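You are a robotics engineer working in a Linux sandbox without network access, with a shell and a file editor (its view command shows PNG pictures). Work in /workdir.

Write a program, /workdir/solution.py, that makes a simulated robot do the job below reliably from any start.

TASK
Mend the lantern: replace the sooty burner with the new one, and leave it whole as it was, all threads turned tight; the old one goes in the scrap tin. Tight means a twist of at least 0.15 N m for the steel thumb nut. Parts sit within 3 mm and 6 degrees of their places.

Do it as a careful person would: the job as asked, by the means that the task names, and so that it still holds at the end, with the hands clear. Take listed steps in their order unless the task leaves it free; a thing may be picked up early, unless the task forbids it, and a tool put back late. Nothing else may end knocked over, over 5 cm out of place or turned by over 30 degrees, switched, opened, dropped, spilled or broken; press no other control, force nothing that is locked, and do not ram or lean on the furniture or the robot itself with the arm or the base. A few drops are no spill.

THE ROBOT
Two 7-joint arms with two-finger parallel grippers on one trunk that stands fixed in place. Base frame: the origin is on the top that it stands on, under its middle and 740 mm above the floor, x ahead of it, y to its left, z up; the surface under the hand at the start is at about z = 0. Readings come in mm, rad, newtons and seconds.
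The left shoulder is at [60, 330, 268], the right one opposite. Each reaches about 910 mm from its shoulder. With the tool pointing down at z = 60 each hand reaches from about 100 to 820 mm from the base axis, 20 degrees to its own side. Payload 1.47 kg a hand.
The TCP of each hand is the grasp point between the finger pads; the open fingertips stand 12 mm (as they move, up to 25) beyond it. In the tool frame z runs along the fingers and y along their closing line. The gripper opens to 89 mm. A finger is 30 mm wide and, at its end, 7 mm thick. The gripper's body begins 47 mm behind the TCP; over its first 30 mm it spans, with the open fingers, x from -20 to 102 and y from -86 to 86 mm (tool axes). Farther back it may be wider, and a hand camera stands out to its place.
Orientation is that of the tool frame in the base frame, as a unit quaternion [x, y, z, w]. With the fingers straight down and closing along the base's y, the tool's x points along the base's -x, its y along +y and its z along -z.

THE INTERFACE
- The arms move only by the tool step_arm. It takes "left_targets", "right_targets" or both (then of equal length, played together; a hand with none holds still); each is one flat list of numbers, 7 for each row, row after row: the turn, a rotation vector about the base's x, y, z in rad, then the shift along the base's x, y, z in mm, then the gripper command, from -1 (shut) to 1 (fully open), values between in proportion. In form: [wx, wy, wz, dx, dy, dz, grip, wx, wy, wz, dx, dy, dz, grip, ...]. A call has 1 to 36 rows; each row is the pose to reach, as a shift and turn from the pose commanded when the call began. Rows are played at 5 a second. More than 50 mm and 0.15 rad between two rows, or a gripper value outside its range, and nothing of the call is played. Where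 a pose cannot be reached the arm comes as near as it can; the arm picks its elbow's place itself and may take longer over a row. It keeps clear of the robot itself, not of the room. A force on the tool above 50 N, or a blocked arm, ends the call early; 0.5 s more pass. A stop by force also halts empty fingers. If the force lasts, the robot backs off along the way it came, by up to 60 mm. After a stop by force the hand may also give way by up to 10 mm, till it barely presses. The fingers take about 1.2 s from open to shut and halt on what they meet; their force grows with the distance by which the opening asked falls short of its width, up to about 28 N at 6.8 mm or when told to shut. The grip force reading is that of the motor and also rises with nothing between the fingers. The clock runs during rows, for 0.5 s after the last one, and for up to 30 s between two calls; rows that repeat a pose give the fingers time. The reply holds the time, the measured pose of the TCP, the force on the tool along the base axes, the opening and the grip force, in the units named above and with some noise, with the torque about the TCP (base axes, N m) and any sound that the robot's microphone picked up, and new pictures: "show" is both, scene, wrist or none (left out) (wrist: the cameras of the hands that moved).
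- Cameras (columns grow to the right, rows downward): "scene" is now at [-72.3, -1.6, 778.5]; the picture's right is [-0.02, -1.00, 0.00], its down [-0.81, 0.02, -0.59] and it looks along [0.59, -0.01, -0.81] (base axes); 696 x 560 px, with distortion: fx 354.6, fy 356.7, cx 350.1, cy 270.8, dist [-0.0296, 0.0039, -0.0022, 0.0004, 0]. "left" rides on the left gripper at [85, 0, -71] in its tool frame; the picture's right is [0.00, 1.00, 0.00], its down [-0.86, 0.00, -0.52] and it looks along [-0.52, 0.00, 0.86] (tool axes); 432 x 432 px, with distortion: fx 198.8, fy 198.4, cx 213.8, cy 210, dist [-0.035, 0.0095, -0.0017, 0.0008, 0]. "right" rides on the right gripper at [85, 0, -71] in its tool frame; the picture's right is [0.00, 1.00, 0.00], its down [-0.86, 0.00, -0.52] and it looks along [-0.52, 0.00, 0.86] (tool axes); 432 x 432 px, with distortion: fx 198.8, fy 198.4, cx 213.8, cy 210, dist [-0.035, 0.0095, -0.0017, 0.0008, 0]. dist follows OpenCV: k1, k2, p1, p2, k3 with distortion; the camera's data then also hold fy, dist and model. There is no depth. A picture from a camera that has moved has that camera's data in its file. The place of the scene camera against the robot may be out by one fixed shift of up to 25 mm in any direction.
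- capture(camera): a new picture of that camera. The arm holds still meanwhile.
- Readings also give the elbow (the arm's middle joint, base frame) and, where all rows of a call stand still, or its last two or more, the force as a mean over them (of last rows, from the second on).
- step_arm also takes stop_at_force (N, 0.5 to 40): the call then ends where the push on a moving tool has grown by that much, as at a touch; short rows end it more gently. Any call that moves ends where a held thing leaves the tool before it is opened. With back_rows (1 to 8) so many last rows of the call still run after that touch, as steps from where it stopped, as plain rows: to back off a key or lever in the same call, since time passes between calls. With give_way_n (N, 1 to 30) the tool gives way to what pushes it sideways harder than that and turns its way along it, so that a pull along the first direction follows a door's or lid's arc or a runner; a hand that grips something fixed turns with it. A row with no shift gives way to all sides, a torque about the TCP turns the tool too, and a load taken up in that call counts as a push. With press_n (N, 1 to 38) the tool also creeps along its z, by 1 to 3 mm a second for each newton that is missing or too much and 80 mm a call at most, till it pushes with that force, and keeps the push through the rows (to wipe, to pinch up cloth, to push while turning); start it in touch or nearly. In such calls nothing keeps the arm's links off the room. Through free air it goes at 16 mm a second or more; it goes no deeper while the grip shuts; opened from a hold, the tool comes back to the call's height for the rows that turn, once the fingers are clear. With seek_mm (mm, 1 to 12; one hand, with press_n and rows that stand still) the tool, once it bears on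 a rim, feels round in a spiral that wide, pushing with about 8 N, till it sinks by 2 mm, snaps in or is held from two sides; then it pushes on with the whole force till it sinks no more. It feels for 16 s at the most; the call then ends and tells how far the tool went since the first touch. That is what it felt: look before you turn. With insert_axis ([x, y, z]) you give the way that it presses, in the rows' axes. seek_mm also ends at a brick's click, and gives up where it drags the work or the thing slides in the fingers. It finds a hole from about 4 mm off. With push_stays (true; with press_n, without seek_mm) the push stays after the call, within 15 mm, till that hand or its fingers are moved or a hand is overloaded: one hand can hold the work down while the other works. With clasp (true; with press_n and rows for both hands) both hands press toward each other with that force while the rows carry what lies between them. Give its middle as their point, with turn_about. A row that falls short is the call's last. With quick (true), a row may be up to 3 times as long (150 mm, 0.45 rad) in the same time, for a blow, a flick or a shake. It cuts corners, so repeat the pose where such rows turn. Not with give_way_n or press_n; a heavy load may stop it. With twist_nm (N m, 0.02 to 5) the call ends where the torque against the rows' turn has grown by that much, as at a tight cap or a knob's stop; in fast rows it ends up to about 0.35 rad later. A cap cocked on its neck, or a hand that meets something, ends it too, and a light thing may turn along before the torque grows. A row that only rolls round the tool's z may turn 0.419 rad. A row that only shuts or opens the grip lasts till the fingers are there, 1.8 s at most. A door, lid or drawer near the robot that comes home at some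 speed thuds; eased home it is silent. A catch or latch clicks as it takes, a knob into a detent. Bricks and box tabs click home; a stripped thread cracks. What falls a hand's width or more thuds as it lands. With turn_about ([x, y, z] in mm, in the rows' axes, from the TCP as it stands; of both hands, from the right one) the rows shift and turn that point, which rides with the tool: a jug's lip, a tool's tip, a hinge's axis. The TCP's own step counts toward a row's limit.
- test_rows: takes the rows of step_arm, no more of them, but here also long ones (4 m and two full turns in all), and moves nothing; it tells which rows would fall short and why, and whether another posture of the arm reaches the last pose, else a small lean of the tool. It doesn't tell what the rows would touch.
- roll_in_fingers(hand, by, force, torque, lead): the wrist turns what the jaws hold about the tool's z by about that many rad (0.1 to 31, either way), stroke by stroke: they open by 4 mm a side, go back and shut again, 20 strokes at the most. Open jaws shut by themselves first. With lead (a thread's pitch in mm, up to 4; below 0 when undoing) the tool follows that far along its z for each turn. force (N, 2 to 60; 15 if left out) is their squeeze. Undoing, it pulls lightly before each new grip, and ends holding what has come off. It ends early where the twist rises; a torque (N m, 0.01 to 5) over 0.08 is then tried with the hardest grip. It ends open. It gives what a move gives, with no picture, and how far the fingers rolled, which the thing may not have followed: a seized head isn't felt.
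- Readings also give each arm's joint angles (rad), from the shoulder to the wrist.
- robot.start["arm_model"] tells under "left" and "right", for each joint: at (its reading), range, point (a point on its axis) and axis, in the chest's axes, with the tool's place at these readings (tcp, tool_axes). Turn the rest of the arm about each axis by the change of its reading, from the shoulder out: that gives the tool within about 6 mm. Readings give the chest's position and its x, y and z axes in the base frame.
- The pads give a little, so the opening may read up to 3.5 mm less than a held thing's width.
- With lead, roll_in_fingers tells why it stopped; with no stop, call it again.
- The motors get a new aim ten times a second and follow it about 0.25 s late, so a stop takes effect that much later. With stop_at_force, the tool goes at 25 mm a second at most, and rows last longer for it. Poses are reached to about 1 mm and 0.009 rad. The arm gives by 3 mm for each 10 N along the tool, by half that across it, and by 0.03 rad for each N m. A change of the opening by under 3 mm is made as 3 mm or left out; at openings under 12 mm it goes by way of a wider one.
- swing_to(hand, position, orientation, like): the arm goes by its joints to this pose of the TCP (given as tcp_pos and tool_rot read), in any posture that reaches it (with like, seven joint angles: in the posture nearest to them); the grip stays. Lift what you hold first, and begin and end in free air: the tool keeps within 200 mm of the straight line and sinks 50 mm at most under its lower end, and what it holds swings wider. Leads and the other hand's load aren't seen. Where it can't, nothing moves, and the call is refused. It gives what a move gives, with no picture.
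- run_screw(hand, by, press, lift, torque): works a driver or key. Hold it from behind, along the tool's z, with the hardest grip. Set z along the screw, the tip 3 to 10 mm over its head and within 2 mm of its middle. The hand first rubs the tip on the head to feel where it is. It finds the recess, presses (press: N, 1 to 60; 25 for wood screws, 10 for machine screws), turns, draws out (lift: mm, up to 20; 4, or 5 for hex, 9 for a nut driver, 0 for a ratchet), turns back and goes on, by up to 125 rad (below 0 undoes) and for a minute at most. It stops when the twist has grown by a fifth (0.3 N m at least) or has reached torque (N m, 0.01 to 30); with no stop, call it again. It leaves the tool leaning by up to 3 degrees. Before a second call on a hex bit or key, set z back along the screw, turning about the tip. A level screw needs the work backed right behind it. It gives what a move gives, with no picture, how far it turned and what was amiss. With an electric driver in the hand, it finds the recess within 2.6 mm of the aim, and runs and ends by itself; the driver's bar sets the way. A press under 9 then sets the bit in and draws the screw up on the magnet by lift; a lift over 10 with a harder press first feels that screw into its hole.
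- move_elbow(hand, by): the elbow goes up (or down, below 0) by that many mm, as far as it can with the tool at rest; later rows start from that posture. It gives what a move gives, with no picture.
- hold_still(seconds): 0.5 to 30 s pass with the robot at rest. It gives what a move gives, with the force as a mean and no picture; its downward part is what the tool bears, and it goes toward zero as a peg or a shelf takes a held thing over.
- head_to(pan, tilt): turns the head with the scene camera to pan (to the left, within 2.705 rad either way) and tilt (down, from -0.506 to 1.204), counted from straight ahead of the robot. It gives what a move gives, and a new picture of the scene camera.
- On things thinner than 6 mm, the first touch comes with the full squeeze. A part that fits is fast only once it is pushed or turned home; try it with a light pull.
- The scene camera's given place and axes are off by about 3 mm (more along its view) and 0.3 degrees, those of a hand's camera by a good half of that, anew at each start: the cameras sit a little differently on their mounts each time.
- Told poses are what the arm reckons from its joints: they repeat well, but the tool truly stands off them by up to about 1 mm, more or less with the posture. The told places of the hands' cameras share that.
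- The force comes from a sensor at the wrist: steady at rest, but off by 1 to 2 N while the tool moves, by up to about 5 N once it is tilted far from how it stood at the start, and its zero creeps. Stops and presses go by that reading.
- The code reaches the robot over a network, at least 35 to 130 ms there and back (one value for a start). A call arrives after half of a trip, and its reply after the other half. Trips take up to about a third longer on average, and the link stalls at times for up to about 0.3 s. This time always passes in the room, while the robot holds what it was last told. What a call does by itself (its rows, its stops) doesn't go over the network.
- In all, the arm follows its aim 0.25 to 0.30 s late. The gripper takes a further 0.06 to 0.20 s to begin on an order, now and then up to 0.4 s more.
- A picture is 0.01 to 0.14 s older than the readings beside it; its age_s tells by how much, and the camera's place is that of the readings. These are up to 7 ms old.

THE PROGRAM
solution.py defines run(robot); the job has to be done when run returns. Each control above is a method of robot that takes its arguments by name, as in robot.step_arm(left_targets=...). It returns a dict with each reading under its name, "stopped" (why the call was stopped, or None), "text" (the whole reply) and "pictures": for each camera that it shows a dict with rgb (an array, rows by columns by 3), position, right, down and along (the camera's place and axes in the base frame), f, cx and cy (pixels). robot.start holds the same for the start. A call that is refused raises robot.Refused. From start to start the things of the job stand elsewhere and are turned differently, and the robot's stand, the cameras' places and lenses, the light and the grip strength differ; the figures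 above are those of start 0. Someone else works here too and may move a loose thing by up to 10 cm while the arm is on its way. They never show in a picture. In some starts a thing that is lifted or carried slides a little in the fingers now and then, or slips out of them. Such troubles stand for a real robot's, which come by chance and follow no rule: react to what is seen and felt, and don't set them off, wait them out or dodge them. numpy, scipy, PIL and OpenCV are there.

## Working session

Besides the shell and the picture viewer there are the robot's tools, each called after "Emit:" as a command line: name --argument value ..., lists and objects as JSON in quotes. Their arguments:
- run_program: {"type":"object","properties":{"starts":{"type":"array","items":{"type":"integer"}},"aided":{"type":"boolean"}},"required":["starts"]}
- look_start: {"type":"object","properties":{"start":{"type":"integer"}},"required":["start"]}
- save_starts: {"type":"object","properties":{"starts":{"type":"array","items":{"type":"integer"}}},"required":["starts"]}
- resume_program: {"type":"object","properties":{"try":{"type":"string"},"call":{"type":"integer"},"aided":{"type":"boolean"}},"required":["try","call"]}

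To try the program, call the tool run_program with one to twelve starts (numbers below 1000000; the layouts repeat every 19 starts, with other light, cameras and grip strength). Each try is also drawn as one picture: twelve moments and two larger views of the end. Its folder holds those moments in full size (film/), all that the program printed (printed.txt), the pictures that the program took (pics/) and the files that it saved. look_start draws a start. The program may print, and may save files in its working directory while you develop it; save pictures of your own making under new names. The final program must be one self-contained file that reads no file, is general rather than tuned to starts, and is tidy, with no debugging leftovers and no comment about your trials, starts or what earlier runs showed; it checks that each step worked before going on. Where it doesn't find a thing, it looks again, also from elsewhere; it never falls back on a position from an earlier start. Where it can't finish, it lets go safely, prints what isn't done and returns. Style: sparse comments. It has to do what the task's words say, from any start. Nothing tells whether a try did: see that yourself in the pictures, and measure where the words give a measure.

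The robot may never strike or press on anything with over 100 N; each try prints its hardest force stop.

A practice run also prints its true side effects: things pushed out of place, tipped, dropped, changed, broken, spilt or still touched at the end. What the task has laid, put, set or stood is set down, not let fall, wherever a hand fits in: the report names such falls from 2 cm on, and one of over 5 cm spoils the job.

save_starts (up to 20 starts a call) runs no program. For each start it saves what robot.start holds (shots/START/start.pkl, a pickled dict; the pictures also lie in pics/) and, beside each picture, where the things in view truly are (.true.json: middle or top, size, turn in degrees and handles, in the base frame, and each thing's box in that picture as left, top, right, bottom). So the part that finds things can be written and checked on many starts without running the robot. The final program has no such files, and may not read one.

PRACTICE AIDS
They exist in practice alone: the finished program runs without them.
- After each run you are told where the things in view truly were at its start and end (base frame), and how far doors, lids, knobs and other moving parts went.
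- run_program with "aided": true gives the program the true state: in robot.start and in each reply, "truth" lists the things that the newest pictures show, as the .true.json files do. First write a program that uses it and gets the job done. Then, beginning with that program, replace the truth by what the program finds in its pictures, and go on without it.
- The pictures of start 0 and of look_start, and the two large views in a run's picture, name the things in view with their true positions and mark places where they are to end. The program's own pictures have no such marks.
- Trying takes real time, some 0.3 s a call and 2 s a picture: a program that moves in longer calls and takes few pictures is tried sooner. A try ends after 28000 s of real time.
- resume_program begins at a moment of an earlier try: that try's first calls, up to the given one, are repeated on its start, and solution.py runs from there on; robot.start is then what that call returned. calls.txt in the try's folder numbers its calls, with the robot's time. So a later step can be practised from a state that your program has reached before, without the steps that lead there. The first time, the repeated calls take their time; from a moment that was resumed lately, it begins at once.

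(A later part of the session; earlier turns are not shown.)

```bash
cd /workdir; cat src/10_shapes.py src/15_arms.py src/20_sight.py
```

```text
"""Mend the lantern: take it apart, swap the burner, build it up again and tighten the nuts.

Lengths are in mm and angles in rad. A pose is a 4x4 matrix in the base frame.
"""
from copy import copy
from dataclasses import dataclass, replace
from functools import partial
from itertools import islice, product

import cv2
import numpy as np
from scipy.ndimage import gaussian_filter1d, maximum_filter
from scipy.sparse.csgraph import dijkstra
from scipy.spatial import ConvexHull
from scipy.spatial.distance import cdist
from scipy.spatial.transform import Rotation

DEG = np.pi / 180
UP = np.array([0.0, 0.0, 1.0])
HANDS = ("left", "right")


class Trouble(Exception):
    """A step did not work."""


# ---------------------------------------------------------------- poses

def norm(v):
    return np.linalg.norm(v, axis=-1)


def wrap(angle):
    return (angle + np.pi) % (2 * np.pi) - np.pi


def pose(shift=(0, 0, 0), turn=(0, 0, 0)):
    T = np.eye(4)
    T[:3, :3] = cv2.Rodrigues(np.array(turn, float))[0]
    T[:3, 3] = shift
    return T


def standing(x, y, z=0.0, yaw=0.0):
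    return pose((x, y, z), (0, 0, yaw))


def downward(x, y, z, yaw=0.0, lean=0.0):
    """Tool pose with the fingers down and the camera toward yaw; lean tips the fingers that way."""
    return standing(x, y, z, yaw) @ pose(turn=(np.pi, 0, 0)) @ pose(turn=(0, lean, 0))


def raised(T, dz):
    return pose((0, 0, dz)) @ T


def spun(T, angle):
    """T turned about the upright through its own origin."""
    return pose(T[:3, 3], (0, 0, angle)) @ pose(-T[:3, 3]) @ T


def backed(tool, distance):
    return tool @ pose((0, 0, -distance))


def yaw_of(T):
    return np.arctan2(T[1, 0], T[0, 0])


def tilt_of(T):
    return np.arccos(np.clip(T[2, 2], -1, 1))


def turn_between(A, B):
    return Rotation.from_matrix(B[:3, :3] @ A[:3, :3].T).as_rotvec()


def between(A, B, share):
    T = pose(turn=share * turn_between(A, B)) @ A
    T[:3, 3] = A[:3, 3] + share * (B[:3, 3] - A[:3, 3])
    return T


def gap(A, B):
    return norm(A[:3, 3] - B[:3, 3])


def apply(T, points):
    return np.asarray(points, float) @ T[:3, :3].T + T[:3, 3]


def circle(n):
    angles = np.arange(n) * 2 * np.pi / n
    return np.stack([np.cos(angles), np.sin(angles)], -1)


inverse = np.linalg.inv


# ---------------------------------------------------------------- shapes of the parts

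class Solid:
    """A convex piece. `look` says how its outline shows; one that `hides` covers what is behind."""

    def __init__(self, look, points, hides=True, weight=1.0):
        self.look, self.points, self.weight = look, np.asarray(points, float), weight
        self.planes = np.unique(ConvexHull(self.points).equations.round(5), axis=0) if hides else None

    def moved(self, T):
        return Solid(self.look, apply(T, self.points), self.planes is not None, self.weight)

    def looking(self, look):
        return Solid(look, self.points, self.planes is not None, self.weight)


def turned(look, *profile, **options):
    sides = 48 if max(r for r, _ in profile) > 15 else 20
    points = [(*(r * c), z) for r, z in profile for c in circle(sides)]
    return Solid(look, points, **{"hides": len(profile) > 1, **options})


def block(look, xs, ys, zs, **options):
    return Solid(look, list(product(xs, ys, zs)), **options)


def placed(solids, T):
    return [solid.moved(T) for solid in solids]


POST = 52.0
THREAD = 5.8                # from where a nut rides on the top of its thread down to its seat
WIDE, SHUT = 89.0, 0.0
ON_EDGE = (np.pi / 2, 0, 0)
BASE = [
    turned("blue", (66, 0), (66, 3.7), (63, 24), (59.2, 29.2), (17, 35)),
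    turned("brass", (8.5, 28), (8.5, 41.3)).moved(pose((0, -45, 0))),
    *[piece.moved(pose((x, 0, 0))) for x in (POST, -POST) for piece in (
        turned("blue", (5.3, 26), (5.3, 151)),
        turned("edge", (2.85, 151), (2.85, 167), weight=2.0))],
]
COLLAR = [turned("brass", (17.4, 33), (17.4, 45.3)), turned("hole", (13.4, 45.3))]
HOOD = [
    turned("blue", (29.8, 0), (30.4, 12), (19, 18)),
    turned("blue", (19, 12), (19, 36.5)),
    turned("blue", (25.9, 36.5), (25.9, 37.3), (8, 45)),
    block("blue", (-61.7, 61.7), (-8, 8), (7, 12), weight=1.5),
    turned(None, (10, -2), (12, 0), (10, 2)).moved(pose((0, 0, 56), ON_EDGE)),
]
HOLES = [turned("edge", (3.6, 12), weight=2.0).moved(pose((x, 0, 0))) for x in (POST, -POST)]
NUT = [
    turned("edge", (11.7, 3.6), (12.1, 14.9), weight=0.4),
    turned("edge", (12, 15)),
    turned("edge", (11.4, 3.6)),
    turned("edge", (6.2, 0.2), (6.2, 4), weight=3.0),
    *[turned("hole", (3.2, z), weight=4.0) for z in (0, 15)],
]
BURNER = [
    turned("brass", (11, 0), (11, 9)),
    turned("brass", (28.3, 9.6), (29.3, 21.2), hides=False),
    turned(None, (28, 9.6), (28, 13)),
    turned("edge", (13.9, 14), (13.9, 31), (8, 39), weight=0.3),
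    block("pale", (-5.8, 5.8), (-1.3, 1.3), (39, 42)),
    turned("brass", (5.9, 38.3), (5.9, 41.3), weight=2.5).moved(pose((0, 0, 11.8), ON_EDGE)),
]
SOOTY = [Solid(solid.look and "dark", solid.points, weight=solid.weight) for solid in BURNER]
GLOBE = [
    turned("glass", (25, 0), (31, 12), (35, 25), (38, 38), (36.5, 52), (32, 66), weight=0.4),
    turned("line", (23.6, 100.5), weight=2.0),
]
TIN_RIM = [(sx * 49 + 11 * x, sy * 39 + 11 * y) for sx in (-1, 1) for sy in (-1, 1) for x, y in circle(12)]
TIN = [Solid("edge", [(x, y, 28) for x, y in TIN_RIM], hides=False)]
OPEN_FINGERS = [piece for side in (-1, 1) for piece in (
    block("dark", (-14.1, 14), (side * 44.4, side * 47.4), (-25, 9.9)),
    block("dark", (-14, 14.6), (side * 46.4, side * 52.4), (-28, 10.45)),
    block("dark", (-9, 9), (side * 49.4, side * 57.5), (-35, -1.3)),
    block(None, (-20, 20), (side * 41.4, side * 95), (-80, -20)))]


def fingertip(opening):
    """How far the fingers reach beyond the TCP."""
    return np.interp(opening, (0, 24, 50, 70, 89), (25, 25, 22.7, 18.5, 12))


def fingers(opening):
    """The gripper as its own camera sees it, in the tool frame."""
    tip, inner = fingertip(opening) + 1.5, opening / 2 - 1.2
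    solids = [block(None, (-30, 31), (-60, 60), (-90, -45))]
    for side in (-1, 1):
        solids += [block(None, (-17, 17), (side * inner, side * (inner + 10)), (tip - 46, tip)),
                   block(None, (-12, 12), (side * inner, side * (inner + 17)), (tip - 46, tip - 8)),
                   block(None, (-19, 19), (side * (inner + 3), side * (inner + 50)), (tip - 90, tip - 34))]
    return solids


# ---------------------------------------------------------------- model of the arms

# The left arm is the mirror image of the right one.
MIRROR = {"right": np.eye(4), "left": np.diag([1.0, -1, 1, 1])}
FOOT = {"right": np.array([60.0, -330]), "left": np.array([60.0, 330])}
OTHER = {"left": "right", "right": "left"}
CHAIN = [pose(shift, (twist * DEG, 0, 0)) for shift, twist in (
    ((0, 0, 268), 0), ((0, 0, 0), -90), ((0, -293, 0), 90), ((52.5, 0, 0), 90),
    ((77.5, -342.5, 0), 90), ((0, 0, 0), 90), ((76, 97, 0), -90))]
SENSE = np.array([1, 1, 1, -1, 1, 1, 1])
LOWEST = np.array([-2.95, -1.9, -2.95, 0.65, -2.95, -1.55, -2.95])
HIGHEST = np.array([2.95, 1.95, 2.95, 3.1, 2.95, 3.0, 2.95])


def balls(*capsules):
    """Rows of x, y, z, radius that fill the given (end, end, radius) capsules."""
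    return np.array([(*point, r) for a, b, r in capsules
                     for point in np.linspace(a, b, 1 + int(np.ceil(norm(np.subtract(a, b)) / r)))])


def apart(own, others):
    """The room between each of the own balls and the nearest of the others."""
    distances = cdist(own.reshape(-1, 4)[:, :3], others[:, :3]) - others[:, 3]
    return distances.min(1, initial=1e3).reshape(own.shape[:-1]) - own[..., 3]


NO_BALLS = np.zeros((0, 4))
LINK_BALLS = [
    balls(((0, 0, 40), (0, 0, 225), 48), ((0, 0, 0), (0, 0, 0), 65), ((-60, 0, 25), (-80, 0, 25), 25)),
    balls(((0, 0, 0), (0, 0, 0), 54)),
    balls(((0, 0, 65), (0, -110, 72), 51), ((0, -125, 35), (0, -130, 0), 48), ((0, -175, 0), (0, -220, 0), 47)),
    balls(((20, 0, -40), (52, 0, 0), 52)),
    balls(((0, 0, 45), (60, -60, 50), 47), ((70, -85, 20), (77, -200, 0), 43)),
    balls(((0, 15, -105), (0, 30, -70), 40), ((0, 35, -35), (0, 40, 0), 37)),
    balls(((0, 0, 0), (76, 0, 0), 43), ((76, 40, 0), (76, 80, 0), 42)),
    balls(((0, -20, -80), (0, -10, -145), 36), ((0, 20, -80), (0, 10, -145), 36), ((55, 0, -120), (95, 0, -82), 20),
          ((-42, -12, -102), (-42, 12, -102), 24)),
]
BALL_LINK = np.concatenate([[k] * len(rows) for k, rows in enumerate(LINK_BALLS)])
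TRUNK = balls(((0, 0, 15), (0, 0, 15), 60), ((-85, 0, 90), (48, 0, 90), 34), ((0, 0, 110), (-160, 0, 800), 27),
              ((-140, 0, 850), (-140, 0, 850), 125))


def finger_balls(opening):
    tip, half = fingertip(opening), opening / 2
    return balls(*[capsule for side in (-1, 1) for capsule in (
        ((-8, side * (half + 2), tip - 6), (8, side * (half + 2), tip - 6), 8),
        ((-6, side * (half + 6), tip - 22), (6, side * (half + 6), tip - 22), 12),
        ((0, side * (half + 12), tip - 42), (0, side * (half / 2 + 40), -42), 19))])


def links(joints):
    """Frames of the right arm's foot and links for rows of joint angles; the last is the tool's."""
    angles = np.atleast_2d(joints) * SENSE + (0, 0, 0, np.pi, 0, 0, 0)
    spins = np.tile(np.eye(4), (*angles.shape, 1, 1))
    spins[..., 0, 0] = spins[..., 1, 1] = np.cos(angles)
    spins[..., 1, 0], spins[..., 0, 1] = np.sin(angles), -np.sin(angles)
    spins[:, 6, 2, 3] = 150
    frames = [np.tile(standing(*FOOT["right"]), (len(angles), 1, 1))]
    for k, step in enumerate(CHAIN):
        frames.append(frames[-1] @ step @ spins[:, k])
    return np.stack(frames, 1)


def tool_at(side, joints):
    return MIRROR[side] @ links(joints)[0, -1] @ MIRROR[side]


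def body(side, joints, ends=finger_balls(WIDE)):
    """Balls that fill the arm, for rows of joint angles; `ends` are those of its fingers and load."""
    rows = np.vstack([*LINK_BALLS, ends @ MIRROR[side]])
    frames = links(joints)[:, np.append(BALL_LINK, np.full(len(ends), 7))]
    centres = (frames[..., :3, :3] @ rows[:, :3, None])[..., 0] + frames[..., :3, 3]
    return np.concatenate([centres, np.tile(rows[:, 3:], (len(frames), 1, 1))], -1) @ MIRROR[side]


def postures(side, tools, swivel=0.0):
    """Elbow-up joint angles for each tool pose, with the third joint at swivel, and which are valid."""
    goals = MIRROR[side] @ np.reshape(tools, (-1, 4, 4)) @ MIRROR[side]
    flange = goals[:, :3, 3] - 247 * goals[:, :3, 2] - (*FOOT["right"], 268)
    heading = np.arctan2(flange[:, 1], flange[:, 0])
    outward = np.c_[np.cos(heading), np.sin(heading), 0 * heading]
    pitch = np.arctan2((goals[:, :3, 2] * outward).sum(1), -goals[:, 2, 2])
    out, up = norm(flange[:, :2]) - 76 * np.cos(pitch), flange[:, 2] - 76 * np.sin(pitch)
    upper, lower = np.hypot(293, 52.5), np.hypot(342.5, 77.5)
    span = np.clip(np.hypot(out, up), 60, upper + lower - 1)
    q = np.zeros((len(goals), 7))
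    q[:, 0] = heading
    q[:, 1] = (np.arctan2(out, up) - np.arccos((upper ** 2 + span ** 2 - lower ** 2) / (2 * upper * span))
               - np.arctan2(52.5, 293))
    q[:, 3] = (np.arccos((span ** 2 - upper ** 2 - lower ** 2) / (2 * upper * lower))
               + np.arctan2(52.5, 293) + np.arctan2(77.5, 342.5))
    q[:, 5] = np.pi - q[:, 3] - q[:, 1] - pitch
    unrolled = links(q)[:, -1]
    q[:, 6] = np.arctan2(*[(goals[:, :3, 0] * unrolled[:, :3, k]).sum(1) for k in (1, 0)])
    q[:, 2] = swivel
    q[:, 0] -= swivel
    free = [0, 1, 3, 4, 5, 6]
    for _ in range(12):
        frames = links(q)
        tool, axes = frames[:, -1], frames[:, 1:, :3, 2][:, free]
        miss = np.c_[(goals[:, :3, 3] - tool[:, :3, 3]) / 300,
                     0.5 * np.cross(tool[:, :3, :3], goals[:, :3, :3], axis=1).sum(2)]
        if abs(miss).max() < 1e-4:
            break
        rates = np.concatenate([np.cross(axes, tool[:, None, :3, 3] - frames[:, 1:, :3, 3][:, free]) / 300, axes], -1)
        step = np.linalg.solve(rates @ rates.transpose(0, 2, 1) + 1e-4 * np.eye(6), rates @ miss[..., None])[..., 0]
        q[:, free] += SENSE[free] * step / np.maximum(1, 2 * abs(step).max(1, keepdims=True))
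    q[:, [0, 4, 6]] = wrap(q[:, [0, 4, 6]])
    return q, (norm(miss) < 1e-3) & (q > LOWEST).all(1) & (q < HIGHEST).all(1)


# ---------------------------------------------------------------- fitting shapes to pictures

class Mount:
    """How a camera truly sits against its told place: a shift and a turn in its own axes."""

    def __init__(self, shift, turn):
        self.error = np.zeros(6)
        self.certainty = np.diag([shift ** -2.0] * 3 + [turn ** -2.0] * 3)


class View:
    """A picture with its camera. `screens` are (solids, pose) pairs that may hide other things."""

    def __init__(self, picture, mount, screens=()):
        self.rgb = np.asarray(picture["rgb"], np.float32)
        self.tones = np.log(self.rgb + 40) @ TONES
        self.told = np.eye(4)
        self.told[:3] = np.array([picture[key] for key in ("right", "down", "along", "position")]).T
        self.focal = np.array([picture["f"], picture.get("fy", picture["f"])])
        self.centre = np.array([picture["cx"], picture["cy"]])
        self.dist = picture.get("dist", (0, 0, 0, 0, 0))
        self.mount, self.screens = mount, list(screens)
        self.open = np.ones(self.rgb.shape[:2], np.float32)

    @property
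    def camera(self):
        return self.told @ pose(self.mount.error[:3], self.mount.error[3:])

    def pixels(self, local):
        depth = np.maximum(local[..., 2], 1e-3)
        x, y = np.clip(local[..., 0] / depth, -3, 3), np.clip(local[..., 1] / depth, -3, 3)
        k1, k2, p1, p2, k3 = self.dist
        r2 = np.minimum(x * x + y * y, 3)
        k = 1 + r2 * (k1 + r2 * (k2 + r2 * k3))
        bent = np.stack([x * k + 2 * p1 * x * y + p2 * (r2 + 2 * x * x),
                         y * k + p1 * (r2 + 2 * y * y) + 2 * p2 * x * y], -1)
        return bent * self.focal + self.centre

    def project(self, points):
        return self.pixels(apply(inverse(self.camera), points))

    def paint(self, mask, points):
        local = apply(inverse(self.camera), points)
        local = local[local[:, 2] > 0.25 * norm(local)]
        if len(local) > 2:
            cv2.fillConvexPoly(mask, cv2.convexHull(self.pixels(local).round().astype(np.int32)), 0)

    def blank(self, robot_balls):
        """Leave out the parts of the picture that show the robot."""
        for ball in robot_balls:
            self.paint(self.open, ball[:3] + (1.2 * ball[3] + 4) * SPHERE)

    def behind(self, screens):
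        view = copy(self)
        view.screens = self.screens + screens
        return view

    @property
    def clear(self):
        mask = self.open.copy()
        for solids, T in self.screens:
            for solid in solids:
                self.paint(mask, apply(T, solid.points))
        return mask


SPHERE = np.array([(*(np.cos(rise) * c), np.sin(rise)) for rise in np.arange(-75, 76, 25) * DEG for c in circle(14)])
# From red, green and blue to brightness, warmth and greenness.
TONES = np.array([[1 / 3, 1, -1], [1 / 3, 0, 2], [1 / 3, -1, -1]], np.float32)


def sample(image, pixels):
    flat = pixels.reshape(-1, 2).astype(np.float32)
    grid = np.resize(flat, (len(flat) // 1024 + 1, 1024, 2))
    values = cv2.remap(image, grid, None, cv2.INTER_LINEAR)
    return values.reshape(-1, *image.shape[2:])[:len(flat)].reshape(pixels.shape[:-1] + image.shape[2:])


def hidden(solids, eye, points):
    """Which points lie behind one of the solids, seen from eye."""
    covered = np.zeros(len(points), bool)
    for solid in solids:
        if solid.planes is None:
            continue
        rate = (points - eye) @ solid.planes[:, :3].T + 1e-9
        cross = -(solid.planes[:, :3] @ eye + solid.planes[:, 3] + 0.25) / rate
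        enter = np.where(rate < 0, cross, 0).max(1)
        leave = np.where(rate > 0, cross, 1).min(1)
        covered |= np.maximum(enter, 0) < np.minimum(leave, 1)
    return covered


class Outline:
    """Points on the visible outlines of a shape, in its own frame, with their normals in the picture."""

    def __init__(self, shape, T, view, spacing=2.5):
        to_camera = inverse(view.camera) @ T
        rows, looks = [np.zeros((0, 6))], []
        for solid in shape:
            local = apply(to_camera, solid.points)
            if solid.look is None or local[:, 2].min() < 5:
                continue
            order = cv2.convexHull((1e3 * local[:, :2] / local[:, 2:]).astype(np.float32), returnPoints=False)[:, 0]
            order = np.append(order, order[0])
            corners = solid.points[order]
            run = np.append(0, np.cumsum(norm(np.diff(view.pixels(local[order]), axis=0)) + 1e-6))
            stops = np.arange(spacing / 2, run[-1], spacing)
            side = np.searchsorted(run, stops) - 1
            along = corners[side + 1] - corners[side]
            points = corners[side] + along * ((stops - run[side]) / np.diff(run)[side])[:, None]
            way = view.pixels(apply(to_camera, points + 0.01 * along)) - view.pixels(apply(to_camera, points))
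            way /= norm(way)[:, None] + 1e-12
            rows.append(np.c_[points, way[:, 1], -way[:, 0], np.full(len(points), solid.weight)])
            looks += [solid.look] * len(points)
        rows = np.vstack(rows)
        eye, world = view.camera[:3, 3], apply(T, rows[:, :3])
        own_eye, looks = apply(inverse(T), eye), np.array(looks, str)
        beyond = np.where(looks == "dark", 3.0, 1.0)[:, None]
        keep = ~hidden(shape, own_eye, own_eye + beyond * (rows[:, :3] - own_eye))
        self.whole = rows[keep, 5].sum()
        for solids, S in view.screens:
            keep &= ~hidden(solids, apply(inverse(S), eye), apply(inverse(S), world))
        pixels = view.project(world)
        for reach in (-3, 3):
            keep &= sample(view.open, pixels + reach * rows[:, 3:5]) > 0.99
        self.view, self.looks = view, looks[keep]
        self.points, self.normals, self.weights = rows[keep, :3], rows[keep, 3:5], rows[keep, 5]

    def strength(self, step, bend):
        """How well changes of tone across the outline (step: outward slope) suit each point's look."""
        light, warm, green = np.moveaxis(step, -1, 0)
        anything = np.sqrt(light ** 2 + warm ** 2 + green ** 2)
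        kinds = {"blue": np.maximum(warm, 0) + 0.25 * abs(light),
                 "pale": 1.5 * np.maximum(warm, 0),
                 "glass": 4 * np.maximum(warm, 0),
                 "brass": 0.6 * np.maximum(-warm - green, 0) + 0.5 * abs(light),
                 "hole": np.maximum(light, 0),
                 "dark": np.maximum(light, 0),
                 "line": 4 * np.maximum(-bend[..., 0], 0)}
        for look, value in kinds.items():
            anything = np.where(self.looks == look, value, anything)
        return anything

    def match(self, poses, blur):
        """Mean edge strength under the outline for each of many poses."""
        tones = cv2.GaussianBlur(self.view.tones, (0, 0), blur)
        to_camera = inverse(self.view.camera) @ poses
        pixels = self.view.pixels(self.points @ to_camera[:, :3, :3].transpose(0, 2, 1) + to_camera[:, None, :3, 3])
        reach = self.normals * (0.6 + blur)
        inner, middle, outer = (sample(tones, pixels + k * reach) for k in (-1, 0, 1))
        strength = self.strength(outer - inner, outer + inner - 2 * middle)
        return strength / (strength + 0.15) @ self.weights

    def offsets(self, T, reach):
        """How far the nearest clear edge lies from each point, in pixels, and how clear it is."""
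        steps = np.arange(-reach - 2, reach + 2.1, 0.5)
        pixels = self.view.project(apply(T, self.points)) + steps[:, None, None] * self.normals
        along = self.normals[:, ::-1] * (1, -1)
        colours = sum(sample(self.view.rgb, pixels + k * along) for k in (-1, 0, 1)) / 3 + 40
        tones = (colours / colours.mean(0) - 1) @ TONES
        strength = self.strength(2 * gaussian_filter1d(tones, 1.4, 0, 1, mode="nearest"),
                                 4 * gaussian_filter1d(tones, 1.9, 0, 2, mode="nearest"))
        peaks = strength[1:-1] * ((strength[1:-1] >= strength[2:]) & (strength[1:-1] > strength[:-2]))
        best = np.argmax(np.sqrt(peaks) * np.exp(-0.7 * (steps[1:-1, None] / reach) ** 2), 0)
        index = np.arange(len(best))
        before, top, after = (strength[best + k, index] for k in (0, 1, 2))
        fine = np.clip(0.25 * (after - before) / (2 * top - before - after + 1e-9), -0.25, 0.25)
        top = peaks[best, index]
        return steps[best + 1] + fine, top ** 2 / (top ** 2 + 0.04 ** 2)


def search(shape, T, views, span, step, yaws=(0.0,)):
    """The best of the poses on a level grid about T."""
    shifts = np.arange(-span, span + step / 2, step)
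    best, best_score = T, -1.0
    for yaw in yaws:
        middle = spun(T, yaw)
        poses = np.repeat(middle[None], len(shifts) ** 2, 0)
        poses[:, :2, 3] += list(product(shifts, shifts))
        score, weight = np.zeros(len(poses)), 5.0
        for view in views:
            blur = max(0.5, 0.45 * step * view.focal[0] / gap(view.camera, T))
            outline = Outline(shape, middle, view, 2.5 + blur)
            if len(outline.points):
                score += outline.match(poses, blur)
                weight += outline.weights.sum()
        if score.max() / weight > best_score:
            best, best_score = poses[score.argmax()], score.max() / weight
    return best, best_score


def refine(shape, T, views, freedom=(50, 50, 0, 0, 0, 1), reaches=(4, 3, 2, 1.5, 1.5), calibrate=False):
    """Draw the outline onto the pictures' edges. Returns the pose and the share of it that is met.

    freedom: how far the pose may be off, as shifts along and turns about its own axes.
    calibrate: the views are of one camera, whose mount is fitted too.
    """
    mount = views[0].mount
    prior = np.zeros((13, 13))
    prior[:6, :6] = np.diag((np.array(freedom, float) + 1e-6) ** -2)
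    prior[6:12, 6:12] = mount.certainty if calibrate else 1e12 * np.eye(6)
    prior[12, 12] = 0.3 ** -2
    total, quality = np.zeros(13), 0.0
    for reach in reaches:
        normal, pull, met, seen, whole = prior.copy(), -prior @ total, 0.0, 0.0, 0.0
        for view in views:
            outline = Outline(shape, T, view)
            whole += outline.whole
            if len(outline.points) < 4:
                continue
            offset, clear = outline.offsets(T, reach)
            offset -= total[12]
            to_camera = inverse(view.camera) @ T
            local = apply(to_camera, outline.points)
            slope = ((view.pixels(local[:, None] + 0.01 * np.eye(3)) - view.pixels(local)[:, None])
                     * outline.normals[:, None]).sum(-1) / 0.01
            own = slope @ to_camera[:3, :3]
            rows = np.c_[own, np.cross(outline.points, own), -slope, -np.cross(local, slope), np.ones(len(own))]
            weight = outline.weights * clear / (1 + (offset / (0.4 * reach)) ** 2) / 1.5 ** 2
            normal += rows.T @ (rows * weight[:, None])
            pull += rows.T @ (weight * offset)
            met += outline.weights @ (clear * (abs(offset) < 1.2))
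            seen += outline.weights.sum()
        change = np.linalg.solve(normal, pull)
        total += change
        T = T @ pose(change[:3], change[3:6])
        if calibrate:
            mount.error = mount.error + change[6:12]
        quality = met / max(seen, 0.35 * whole, 1e-6)
    if calibrate:
        mount.certainty = inverse(inverse(normal)[6:12, 6:12])
    return T, quality
```

```bash
cd /workdir; cat src/30_room.py src/40_things.py src/50_hands.py src/55_eyes.py
```

```text
# ---------------------------------------------------------------- the table seen from above

CELL = 5.0
GRID = np.stack(np.meshgrid(np.arange(-600, 1150, CELL), np.arange(-1100, 1100, CELL), indexing="ij"), -1)


def on_grid(layer, points):
    cells = np.clip((np.asarray(points)[..., :2] - GRID[0, 0]) / CELL, 0, np.array(GRID.shape[:2]) - 1)
    return sample(layer, cells[..., ::-1])


class Plan:
    """Views laid onto a level plane, with their tones counted from those of the wood near a point."""

    def __init__(self, views, height=0.0, near=(150, 0)):
        points = np.dstack([GRID, np.full(GRID.shape[:2], height)])
        tones, seen = [], []
        for view in views:
            local = apply(inverse(view.camera), points)
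            pixels = view.pixels(local)
            tones.append(sample(np.log(cv2.GaussianBlur(view.rgb, (0, 0), 0.8) + 8) @ TONES, pixels))
            seen.append((sample(view.clear, pixels) > 0.99) & (local[..., 2] > 0.5 * norm(local))
                        & (norm(local) < 2.2 * view.camera[2, 3]))
        self.tones, self.seen = np.array(tones), np.array(seen)
        for mount in {view.mount for view in views}:
            own = [view.mount is mount for view in views]
            wood = self.tones[own][self.seen[own] & (norm(GRID - near) < 300)]
            self.tones[own] -= np.median(wood, 0) if len(wood) else 0
            self.seen[own] &= len(wood) > 800

    def share(self, colour):
        """For each cell, the share of the views seeing it in which it has that colour."""
        light, warm, green = np.moveaxis(self.tones, -1, 0)
        has = {"wood": (warm > -0.16) & (light > -1.1),
               "blue": (warm < -0.7) & (light < 0.25),
               "brass": green > 0.2,
               "grey": (warm < -0.22) & (warm > -0.8) & (light > -1.0),
               "glass": (warm < -0.11) & (warm > -0.5) & (light > -0.5),
               "soot": (light < -0.7) & (warm < 0) & (warm > -0.7)}[colour]
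        return self.mean(has)

    def mean(self, layers):
        return ((layers * self.seen).sum(0) / np.maximum(self.seen.sum(0), 1)).astype(np.float32)

    def patches(self, colour, radius, where):
        """The likeliest middles of a patch of that colour and size with wood around it."""
        offsets = np.arange(-radius - 35, radius + 36, CELL)
        distance = np.hypot(*np.meshgrid(offsets, offsets))
        known = self.seen.any(0).astype(np.float32)

        def around(layer, kernel):
            kernel = (kernel / kernel.sum()).astype(np.float32)
            return cv2.filter2D(layer, -1, kernel) / np.maximum(cv2.filter2D(known, -1, kernel), 0.6)

        inside = self.share(colour)
        score = around(inside, distance < radius) * where
        score *= around(self.share("wood") * (1 - inside), abs(distance - radius - 22) < 12) ** 2
        peaks = (score == maximum_filter(score, int(2 * radius / CELL))) & (score > 0.04)
        order = np.argsort(-score[peaks])[:4]
        return list(zip(GRID[peaks][order], score[peaks][order]))


class Room:
    """The table's edges, which of them may be walls, and what stands on it besides the job's things."""

    CLUTTER_HEIGHT = 280

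    def __init__(self, views, robot_balls):
        plan = Plan(views)
        self.edges = self.find_edges(plan)
        # An edge that a shoulder's sweep, the head or an arm overhangs cannot be a wall.
        overhangs = np.vstack([*[(*foot, 0, 125) for foot in FOOT.values()], (-160, 0, 0, 45),
                               robot_balls - (0, 0, 0, 35)])
        self.walls = self.edges[(self.inside(overhangs, self.edges) > overhangs[:, 3:]).all(0)]
        self.margin = self.inside(GRID, self.edges).min(-1).astype(np.float32)
        warm = plan.mean(plan.tones[..., 1])
        clutter = (warm < -0.22) & (plan.share("wood") < 0.3) & (self.margin > 25)
        labels = cv2.connectedComponents(cv2.medianBlur(clutter.astype(np.uint8), 5))[1]
        cores = cv2.blur((clutter & (warm < -0.33)).astype(np.float32), (11, 11)) > 0.85
        bulky = np.isin(labels, labels[cores]) & (labels > 0)
        self.free = CELL * cv2.distanceTransform((~bulky).astype(np.uint8), cv2.DIST_L2, 5).clip(0, 200)

    def from_walls(self, some_balls):
        """The room between balls and the walls. What juts from a wall is only seen, as clutter, where it is low."""
        jutting = 30 * (some_balls[..., 2] > self.CLUTTER_HEIGHT + 60)
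        return self.inside(some_balls, self.walls).min(-1, initial=1e3) - some_balls[..., 3] - jutting

    @staticmethod
    def inside(points, edges):
        return edges[:, 2] - points[..., :2] @ edges[:, :2].T

    @staticmethod
    def find_edges(plan):
        """Four rows of outward normal and distance: the nearest long lines at which the wood ends."""
        known = cv2.erode(plan.seen.any(0).astype(np.uint8), np.ones((7, 7))) > 0
        light, warm = (cv2.GaussianBlur(plan.mean(plan.tones[..., k]), (0, 0), 1.2) for k in (0, 1))
        known &= cv2.dilate(warm, np.ones((5, 5))) > -0.12
        points = GRID[known]
        light_slope, warm_slope = (np.stack(np.gradient(layer), -1)[known] for layer in (light, warm))

        def votes(angle, among=slice(None)):
            normal = np.array([np.cos(angle), np.sin(angle)])
            drop = np.clip((0.25 * abs(light_slope @ normal) - warm_slope @ normal - 0.012) / 0.02, 0, 1)
            bins = np.clip((points @ normal / CELL + 0.5).astype(int), 0, 299)[among]
            share = np.bincount(bins, drop[among], 300) / (maximum_filter(np.bincount(bins, minlength=300), 5) + 20)
            share[:int((max(foot @ normal for foot in [*FOOT.values(), np.zeros(2)]) + 30) / CELL)] = 0
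            return gaussian_filter1d(share, 0.8)

        angle = max(np.arange(0, 90, 1.0) * DEG, key=lambda a: sum(votes(a + k * np.pi / 2).max() for k in range(4)))
        angles = angle + np.arange(4) * np.pi / 2
        edges = np.c_[np.cos(angles), np.sin(angles), [CELL * votes(a).argmax() for a in angles]]
        for k in (0, 1, 2, 3) * 2:
            share = votes(angles[k], (Room.inside(points, edges[[k - 1, k - 3]]) > 0).all(1))
            peaks = np.flatnonzero((share == maximum_filter(share, 9)) & (share > max(0.7 * share.max(), 0.42)))
            edges[k, 2] = CELL * peaks[0] if len(peaks) else 1100
        return edges


# ---------------------------------------------------------------- the things of the job

LEANS = np.array([-40, -30, -20, 0, 20, 30, 40, 50, 60]) * DEG


@dataclass
class Hold:
    grips: list                 # tool poses in the thing's frame
    width: float                # between the pads
    opening: float              # of the fingers on their way to it
    doubt: float = 4.0          # by how much the width may differ


def low_tool(point, yaw, lean, opening):
    """The tool pose whose fingers pass a point as far as the table lets them, and how far that is."""
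    overlap = min((point[2] - 1.5 - 15 * abs(np.sin(lean))) / np.cos(lean), 12)
    return backed(downward(*point, yaw, lean), fingertip(opening) - overlap), overlap


@dataclass(eq=False)
class Thing:
    name: str
    shape: list
    bulk: np.ndarray            # balls that enclose it
    colour: str
    radius: float
    hold: Hold = None
    waist: tuple = ()           # the height at which it is taken when it lies awkwardly, and its width there
    rests: tuple = ()           # the tilts and spins, in degrees, at which it can lie on the table
    seat: np.ndarray = None     # its pose on the lantern's base
    depth: float = 0.0          # how far it sinks into its seat
    play: float = 0.0           # how far off it may be and still go in
    yaws: tuple = (0, 90)       # angles in degrees from the line of the posts at which the hand fits there
    round: bool = False
    seated: bool = False
    fast: bool = False          # it is known to be home in its seat, and tight if it is a nut
    lost: bool = False          # it has to be looked for near its place
    toppled: bool = False       # it is not known to be upright
    place: np.ndarray = None

    def balls_at(self, T):
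        return np.c_[apply(T, self.bulk[:, :3]), self.bulk[:, 3]]

    def wrapped(self, margin):
        """A screen that covers the thing with a margin."""
        points = self.bulk[:, None, :3] + (self.bulk[:, None, 3:] + margin) * SPHERE[::3]
        return [Solid(None, points.reshape(-1, 3), hides=False)], self.place

    def grounded(self, T):
        """The pose raised or lowered until the thing touches the table."""
        return raised(T, -min(apply(T, solid.points)[:, 2].min() for solid in self.shape))

    def drop(self):
        self.seated, self.fast, self.lost, self.toppled = False, False, True, True

    def waist_hold(self, place):
        """Level pinches across the waist as the thing lies there. A nut is stubby enough for any side."""
        (height, width), axis = self.waist, place[:3, 2]
        stubby, grips = self.shape is NUT, []
        for turn, lean in product(np.arange(0, 360, 30 if stubby or axis[2] > 0.94 else 180) * DEG, LEANS):
            tool, overlap = low_tool(apply(place, height * UP), np.arctan2(axis[1], axis[0]) + turn, lean, width)
            grip = inverse(place) @ tool
            if overlap > -2.5 and (self.round or abs(grip[1, 1]) < 0.75):
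                grips.append(grip)
        return Hold(grips, width, width + 12, 12 if stubby else 5)


def from_above(height, step):
    return [downward(0, 0, height, angle * DEG) for angle in range(0, 360, step)]


def lantern_base():
    bulk = balls(*[((*(38 * c), 16), (*(38 * c), 16), 29) for c in circle(12)],
                 *[((x, 0, 45), (x, 0, 160), 12) for x in (POST, -POST)])
    by_the_cap = [backed(downward(0, 0, 180, yaw * DEG, lean * DEG), 14)
                  for yaw in range(15, 360, 30) for lean in (0, 13, -13, 24, -24)]
    return Thing("lantern", BASE, bulk, "blue", 66, Hold(by_the_cap, 51.5, 61))


def thumb_nut(name, x):
    return Thing(name, NUT, balls(((0, 0, 8), (0, 0, 8), 14)), "grey", 12, Hold(from_above(30, 45), 22.5, 32),
                 waist=(9.3, 22.5), rests=((0, 0), (90, 0), (180, 0)),
                 seat=standing(x, 0, 156), depth=5.2, play=0.8, round=True)


def hood():
    bulk = balls(((0, 0, 18), (0, 0, 26), 33), ((0, 0, 56), (0, 0, 56), 13), ((-54, 0, 10), (54, 0, 10), 12))
    return Thing("hood", HOOD + HOLES, bulk, "blue", 32, Hold(from_above(72, 180), 4.2, 20, 2.5),
                 waist=(36.5, 51.5), rests=((0, 0), *product([100], (-22, 0, 22)), *product([124], (-30, -10, 10, 30))),
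                 seat=standing(0, 0, 144), depth=16.7, play=1.1)


def globe():
    bulk = balls(((0, 0, 45), (0, 0, 28), 39), ((0, 0, 82), (0, 0, 82), 31))
    return Thing("globe", GLOBE, bulk, "glass", 38, Hold(from_above(106, 30), 50.2, 64),
                 waist=(92, 50), rests=((0, 0), (102, 0)),
                 seat=standing(0, 0, 50), depth=6.7, play=1.8, yaws=(0, 40), round=True)


def burner(name, shape, colour):
    bulk = balls(((0, 0, 16), (0, 0, 16), 31), ((0, -36, 12), (0, -36, 12), 9))
    return Thing(name, shape, bulk, colour, 29, Hold(from_above(49, 18), 27.7, 38),
                 waist=(15, 57), rests=((0, 0), (139, 33), (139, -33), (149, 0)),
                 seat=standing(0, 0, 36), depth=9.7, play=0.9, yaws=(26, 44.5))


def scrap_tin():
    return Thing("scrap tin", TIN, balls(*[((-38, y, 10), (38, y, 10), 31) for y in (-28, 28)]), "grey", 52)


class Table:
    """Where each thing is thought to be."""

    def __init__(self):
        self.lantern, self.hood, self.globe, self.tin = lantern_base(), hood(), globe(), scrap_tin()
        self.nuts = [thumb_nut("first thumb nut", POST), thumb_nut("second thumb nut", -POST)]
        self.old, self.new = burner("sooty burner", SOOTY, "soot"), burner("new burner", BURNER, "brass")
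        self.parts = [*self.nuts, self.hood, self.globe, self.old, self.new]
        for part in self.parts:
            part.seated = part.fast = part is not self.new
        self.room = None
        self.home = None        # where the lantern stood when it was first touched

    @property
    def things(self):
        return [thing for thing in (self.lantern, self.tin, *self.parts) if thing.place is not None]

    @property
    def seated(self):
        return [part for part in self.parts if part.seated]

    @property
    def assembly(self):
        return [self.lantern, *self.seated]

    def set_lantern(self, place):
        before, self.lantern.place = self.lantern.place, place
        for part in self.seated:
            part.place = place @ (part.seat if before is None else inverse(before) @ part.place)


# ---------------------------------------------------------------- driving an arm

CAMERA = pose((85.1, 0, -70.3), (-0.426, -0.426, 1.529))


class Arm:
    """`aim` is the pose last commanded; `load` is the thing held, by `hold`, with the tool at `grip`."""

    def __init__(self, robot, side):
        self.robot, self.side, self.reply = robot, side, robot.start
        self.mount, self.calibrated = Mount(1.5, 0.003), False
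        self.bias = np.zeros(3)
        self.load = self.hold = self.grip = None
        self.opening = WIDE
        view = View(robot.start["pictures"][side], self.mount)
        self.bias = (view.told @ inverse(CAMERA) - self.tool)[:3, 3]
        self.aim = self.tool

    def reading(self, name):
        return np.array(self.reply[f"{self.side}_{name}"], float)

    @property
    def joints(self):
        return self.reading("joint angles")

    @property
    def width(self):
        return float(self.reading("gripper_width"))

    @property
    def strain(self):
        """The upward force on the tool, and the twist about the upright."""
        return np.array([self.reading("contact_force")[2], self.reading("torque")[2]])

    @property
    def tool(self):
        return pose(self.reading("tcp_pos") + self.bias, Rotation.from_quat(self.reading("tool_rot")).as_rotvec())

    @property
    def ends(self):
        load = self.load.balls_at(inverse(self.grip)) if self.load else NO_BALLS
        return np.vstack([finger_balls(self.width), load])

    @property
    def balls(self):
        return body(self.side, self.joints, self.ends)[0]

    def call(self, control, aim, **arguments):
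        self.reply = control(**arguments)
        stopped = self.reply["stopped"] or ""
        self.aim = self.tool if stopped else aim
        if self.load:
            self.load.place = self.tool @ inverse(self.grip)
            if self.width < 0.4 * self.hold.width or "left the tool" in stopped:
                thing, self.load = self.load, None
                thing.drop()
                raise Trouble(f"the {thing.name} slipped out of the fingers")
        return stopped

    def play(self, steps, **stop):
        """Go through (pose, opening) rows. Returns False where the asked stop ended them."""
        for first in range(0, len(steps), 36):
            rows = [float(value) for T, opening in steps[first:first + 36]
                    for value in (*turn_between(self.aim, T), *(T - self.aim)[:3, 3], 2 * opening / WIDE - 1)]
            goal, self.opening = steps[first:first + 36][-1]
            stopped = self.call(self.robot.step_arm, goal, **{f"{self.side}_targets": rows}, **stop)
            if stopped and not stop:
                raise Trouble(stopped)
            if stopped:
                return False
            if gap(self.tool, goal) > 8:
                raise Trouble(f"the {self.side} arm fell short")
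        return True

    def line(self, goal, step=20.0, turn=0.12):
        count = int(np.ceil(max(gap(self.aim, goal) / step, norm(turn_between(self.aim, goal)) / turn, 1)))
        return [between(self.aim, goal, (k + 1) / count) for k in range(count)]

    def glide(self, goal, step=20.0, turn=0.12, rest=0, **stop):
        return self.play([(T, self.opening) for T in self.line(goal, step, turn) + [goal] * rest], **stop)

    def ease(self, goal, step=5.0):
        """Move slowly where nothing ought to be touched."""
        if not self.glide(goal, step, stop_at_force=4):
            raise Trouble(f"the {self.side} hand met something")

    def set_opening(self, opening):
        if opening != self.opening:
            self.play([(self.aim, opening)])

    def swing(self, joints):
        """Returns why the arm did not get there, if it didn't."""
        goal = tool_at(self.side, joints)
        try:
            return self.call(self.robot.swing_to, goal, hand=self.side, like=joints.tolist(),
                             position=goal[:3, 3].tolist(),
                             orientation=Rotation.from_matrix(goal[:3, :3]).as_quat().tolist())
        except self.robot.Refused:
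            return "refused"

    def rest(self):
        self.call(self.robot.hold_still, self.aim, seconds=0.8)
        return self.strain


# ---------------------------------------------------------------- looking

class Eyes:
    PANS = (2.2, 1.1, 0.0, -1.1, -2.2)

    def __init__(self, robot, arms, table):
        self.robot, self.arms, self.table = robot, arms, table
        self.head, self.head_shift = Mount(5, 0.005), np.zeros(3)

    def head_views(self, pans=PANS):
        views = [View(self.robot.head_to(pan=pan, tilt=0.95)["pictures"]["scene"], self.head) for pan in pans]
        for view in views:
            view.told[:3, 3] += self.head_shift
            view.blank(np.vstack([TRUNK[:-3], *[arm.balls for arm in self.arms.values()]]))
        return views

    def hand_view(self, arm, reply=None):
        view = View((reply or self.robot.capture(camera=arm.side))["pictures"][arm.side], arm.mount)
        view.screens = [(fingers(arm.width), view.told @ inverse(CAMERA))]
        view.blank(np.vstack([TRUNK, arm.balls[:sum(BALL_LINK < 6)], self.arms[OTHER[arm.side]].balls]))
        return view

    def start_view(self, arm):
        """The first picture of a hand's camera, whose mount is fitted to the fingers in it."""
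        bare = View(self.robot.start["pictures"][arm.side], arm.mount)
        if refine(OPEN_FINGERS, bare.told @ inverse(CAMERA), [bare], [0] * 6, (7, 5, 3, 2, 1.5, 1.5), True)[1] < 0.6:
            arm.mount = Mount(1.5, 0.003)
        return self.hand_view(arm, self.robot.start)

    def calibrate_hand(self, views):
        """Fit the turn of a hand's camera to views of the lantern from several sides."""
        lantern = self.table.lantern
        shape, views = self.shape_of(lantern, firm=True), self.among(lantern, views)
        self.settle(lantern, refine(shape, lantern.place, views, calibrate=True)[0])

    def calibrate_head(self, views):
        """Shift the head's views so that they show the lantern where a hand's camera found it."""
        lantern, rows, misses = self.table.lantern, [0.4 * np.eye(3)], [np.zeros(3)]
        shape = self.shape_of(lantern)
        for view in views:
            outline = Outline(shape, lantern.place, view)
            if outline.weights.sum() > 0.7 * outline.whole + 5:
                ray = (lantern.place - view.camera)[:3, 3]
                rows.append(np.c_[np.eye(2), -ray[:2] / ray[2]])
                misses.append((lantern.place - search(shape, lantern.place, [view], 44, 2)[0])[:2, 3])
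        shift = np.linalg.lstsq(np.vstack(rows), np.concatenate(misses), rcond=None)[0]
        self.head_shift += shift
        for view in views:
            view.told[:3, 3] += shift

    def shape_of(self, thing, firm=False):
        """The lantern comes with its parts. These have play, so in its firm shape they only hide it."""
        if thing is not self.table.lantern:
            return thing.shape
        bare = not (self.table.old.seated or self.table.new.seated)
        return BASE + COLLAR * bare + [solid.looking(None) if firm or part.shape is GLOBE else solid
                                       for part in self.table.seated
                                       for solid in placed(part.shape, inverse(thing.place) @ part.place)]

    def others(self, thing):
        own = self.table.assembly if thing is self.table.lantern else [thing]
        return [other for other in self.table.things if other not in own and not other.lost]

    def among(self, thing, views):
        screens = [(other.shape, other.place) for other in self.others(thing)]
        return [view.behind(screens) for view in views]

    @staticmethod
    def is_good(thing, quality):
        return quality > (0.35 if thing.shape is GLOBE else 0.42 if thing.toppled else 0.5)

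    def settle(self, thing, place):
        thing.lost, thing.toppled = False, tilt_of(place) > 15 * DEG
        if thing is self.table.lantern:
            self.table.set_lantern(place)
        # The hood looks the same from both sides: of its two poses, the one nearer to the last is taken.
        if thing is self.table.hood and place[:3, 0] @ thing.place[:3, 0] < 0:
            place = place @ standing(0, 0, 0, np.pi)
        thing.place = place

    def fit(self, thing, place, views):
        shift, turn = (1, 0.02) if thing.seated else (50, 0.04)
        level = pose(place[:3, 3])
        shape = placed(self.shape_of(thing, firm=True), inverse(level) @ place)
        found, quality = refine(shape, level, views, (shift, shift, 0, 0, 0, turn * (thing.toppled or not thing.round)))
        return found @ inverse(level) @ place, quality

    def confirm(self, thing, views):
        """Fit the thing close to where it is thought to be; if it isn't there, it counts as lost."""
        place, views = thing.place, self.among(thing, views)
        if not thing.seated:
            plain = not thing.round and not any(arm.load for arm in self.arms.values())
            yaws = np.arange(-15, 16, 3) * DEG if plain else (0,)
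            place = search(self.shape_of(thing), place, views, 7.5, 1.5, yaws)[0]
        place, quality = self.fit(thing, place, views)
        if self.is_good(thing, quality):
            self.settle(thing, place)
        elif not thing.seated:
            thing.lost = True
            self.find(thing, views, thing.place[:2, 3])
            raise Trouble(f"the {thing.name} is not where it was")

    def patches(self, thing, views, near, span):
        """Likely points for the thing, by its colour, outside what other things cover."""
        screens = [other.wrapped(5) for other in self.others(thing)]
        plan = Plan([view.behind(screens) for view in views], np.clip(thing.bulk[:, 2].mean(), 8, 20), near)
        where = norm(GRID - near) < span
        if self.table.room:
            where &= (self.table.room.margin > 0) & (self.table.room.free > 0)
        return [point for point, _ in plan.patches(thing.colour, thing.radius, where)]

    def find(self, thing, views, near):
        """Look for the thing standing anywhere around a point."""
        if thing.toppled:
            return False
        shape, fits = self.shape_of(thing), []
        points, views = self.patches(thing, views, near, 260), self.among(thing, views)
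        for point in points:
            place = search(shape, standing(*point, 0, yaw_of(thing.place)), views, 30, 2)[0]
            if not thing.round:
                place = search(shape, place, views, 9, 3, np.arange(0, 360, 6) * DEG)[0]
                place = search(shape, place, views, 3, 1.5, np.arange(-6, 7, 2) * DEG)[0]
            place, quality = self.fit(thing, place, views)
            outlines = [Outline(shape, place, view) for view in views]
            fits.append((place, quality * max(outline.weights.sum() / (outline.whole + 1e-6) for outline in outlines)))
        place, quality = max(fits, key=lambda fit: fit[1], default=(None, 0))
        if self.is_good(thing, quality):
            self.settle(thing, self.facing(place, views) if thing is self.table.lantern else place)
        return not thing.lost

    def find_fallen(self, thing, views):
        """Tell from close views which way up the thing lies: the way whose outline explains the most edges."""
        views, step, fits = self.among(thing, views), thing.radius / 12 + 0.5, []
        for tilt, spin in thing.rests:
            rest = pose(turn=(tilt * DEG, 0, 0)) @ standing(0, 0, 0, spin * DEG) @ pose(-thing.bulk[0, :3])
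            rest, plain = thing.grounded(rest), thing.round and tilt % 180 == 0
            shape, rocking = placed(thing.shape, rest), 0.04 * bool(tilt)
            for yaws in [(0,)] if plain else np.arange(0, 360, 7.5).reshape(4, -1) * DEG:
                place = search(shape, standing(*thing.place[:2, 3]), views, 8 * step, step, yaws)[0]
                place, quality = refine(shape, place, views, (9, 9, 10 * rocking, rocking, rocking, 0 if plain else 0.2))
                seen = sum(Outline(shape, place, view).weights.sum() for view in views)
                fits.append(((quality - 0.3) * seen, quality, place @ rest))
        _, quality, place = max(fits, key=lambda fit: fit[0])
        if self.is_good(thing, quality):
            self.settle(thing, place)
        return not thing.lost

    def find_seated(self, thing, views):
        """Look whether a dropped part has fallen into its seat, or onto the rim of it."""
        seat = raised(self.table.lantern.place @ thing.seat, THREAD * (thing.shape is NUT))
        views, yaws = self.among(thing, views), (0,) if thing.round else np.arange(0, 360, 4) * DEG
        places = [search(thing.shape, raised(seat, rise), views, span, 1.5, yaws)[0]
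                  for rise, span in ((0, 1.5), (thing.depth, thing.radius / 5))]
        place, quality = max((self.fit(thing, place, views) for place in places), key=lambda fit: fit[1])
        thing.seated = self.is_good(thing, 0.8 * quality)
        if thing.seated:
            self.settle(thing, place)
        return thing.seated

    def facing(self, place, views):
        """Of the lantern's two poses half a turn apart, the one with the brass filler cap where it is seen."""
        shape, tally = self.shape_of(self.table.lantern), 0.0
        tops = np.array([(x, side * y, 42.5) for side in (-1, 1) for x in (-3, 3) for y in (42, 48)])
        for view in views:
            pixels = view.project(apply(place, tops))
            shown = sample(view.clear, pixels) * ~hidden(shape, apply(inverse(place), view.camera[:3, 3]), tops)
            tally -= (shown * sample(view.tones, pixels)[:, 1]) @ np.sign(tops[:, 1])
        return place if tally > 0 else spun(place, np.pi)

    def check_grip(self, arm, view):
        """See how the load sits in the fingers, in which it may have slid."""
        thing, pinch = arm.load, arm.tool @ pose((0, 0, 19))
        held = inverse(pinch) @ thing.place
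        shape, spin = placed(thing.shape, held), 0 if thing.round else 0.08
        found, quality = refine(shape, pinch, [view], (1.5, 0.5, 0, 0, 0, spin), (5, 4, 3, 2, 1.5))
        slid, slid_quality = refine(shape, pinch, [view], (0.5, 0.5, 4, 0, 0.05, spin), (8, 6, 4, 3, 2, 1.5))
        if (pinch - slid)[2, 3] > 1.5 and slid_quality > quality - 0.02 or slid_quality > quality + 0.1:
            found, quality = slid, slid_quality
        if self.is_good(thing, quality):
            thing.place = found @ held
            arm.grip = inverse(thing.place) @ arm.tool
```

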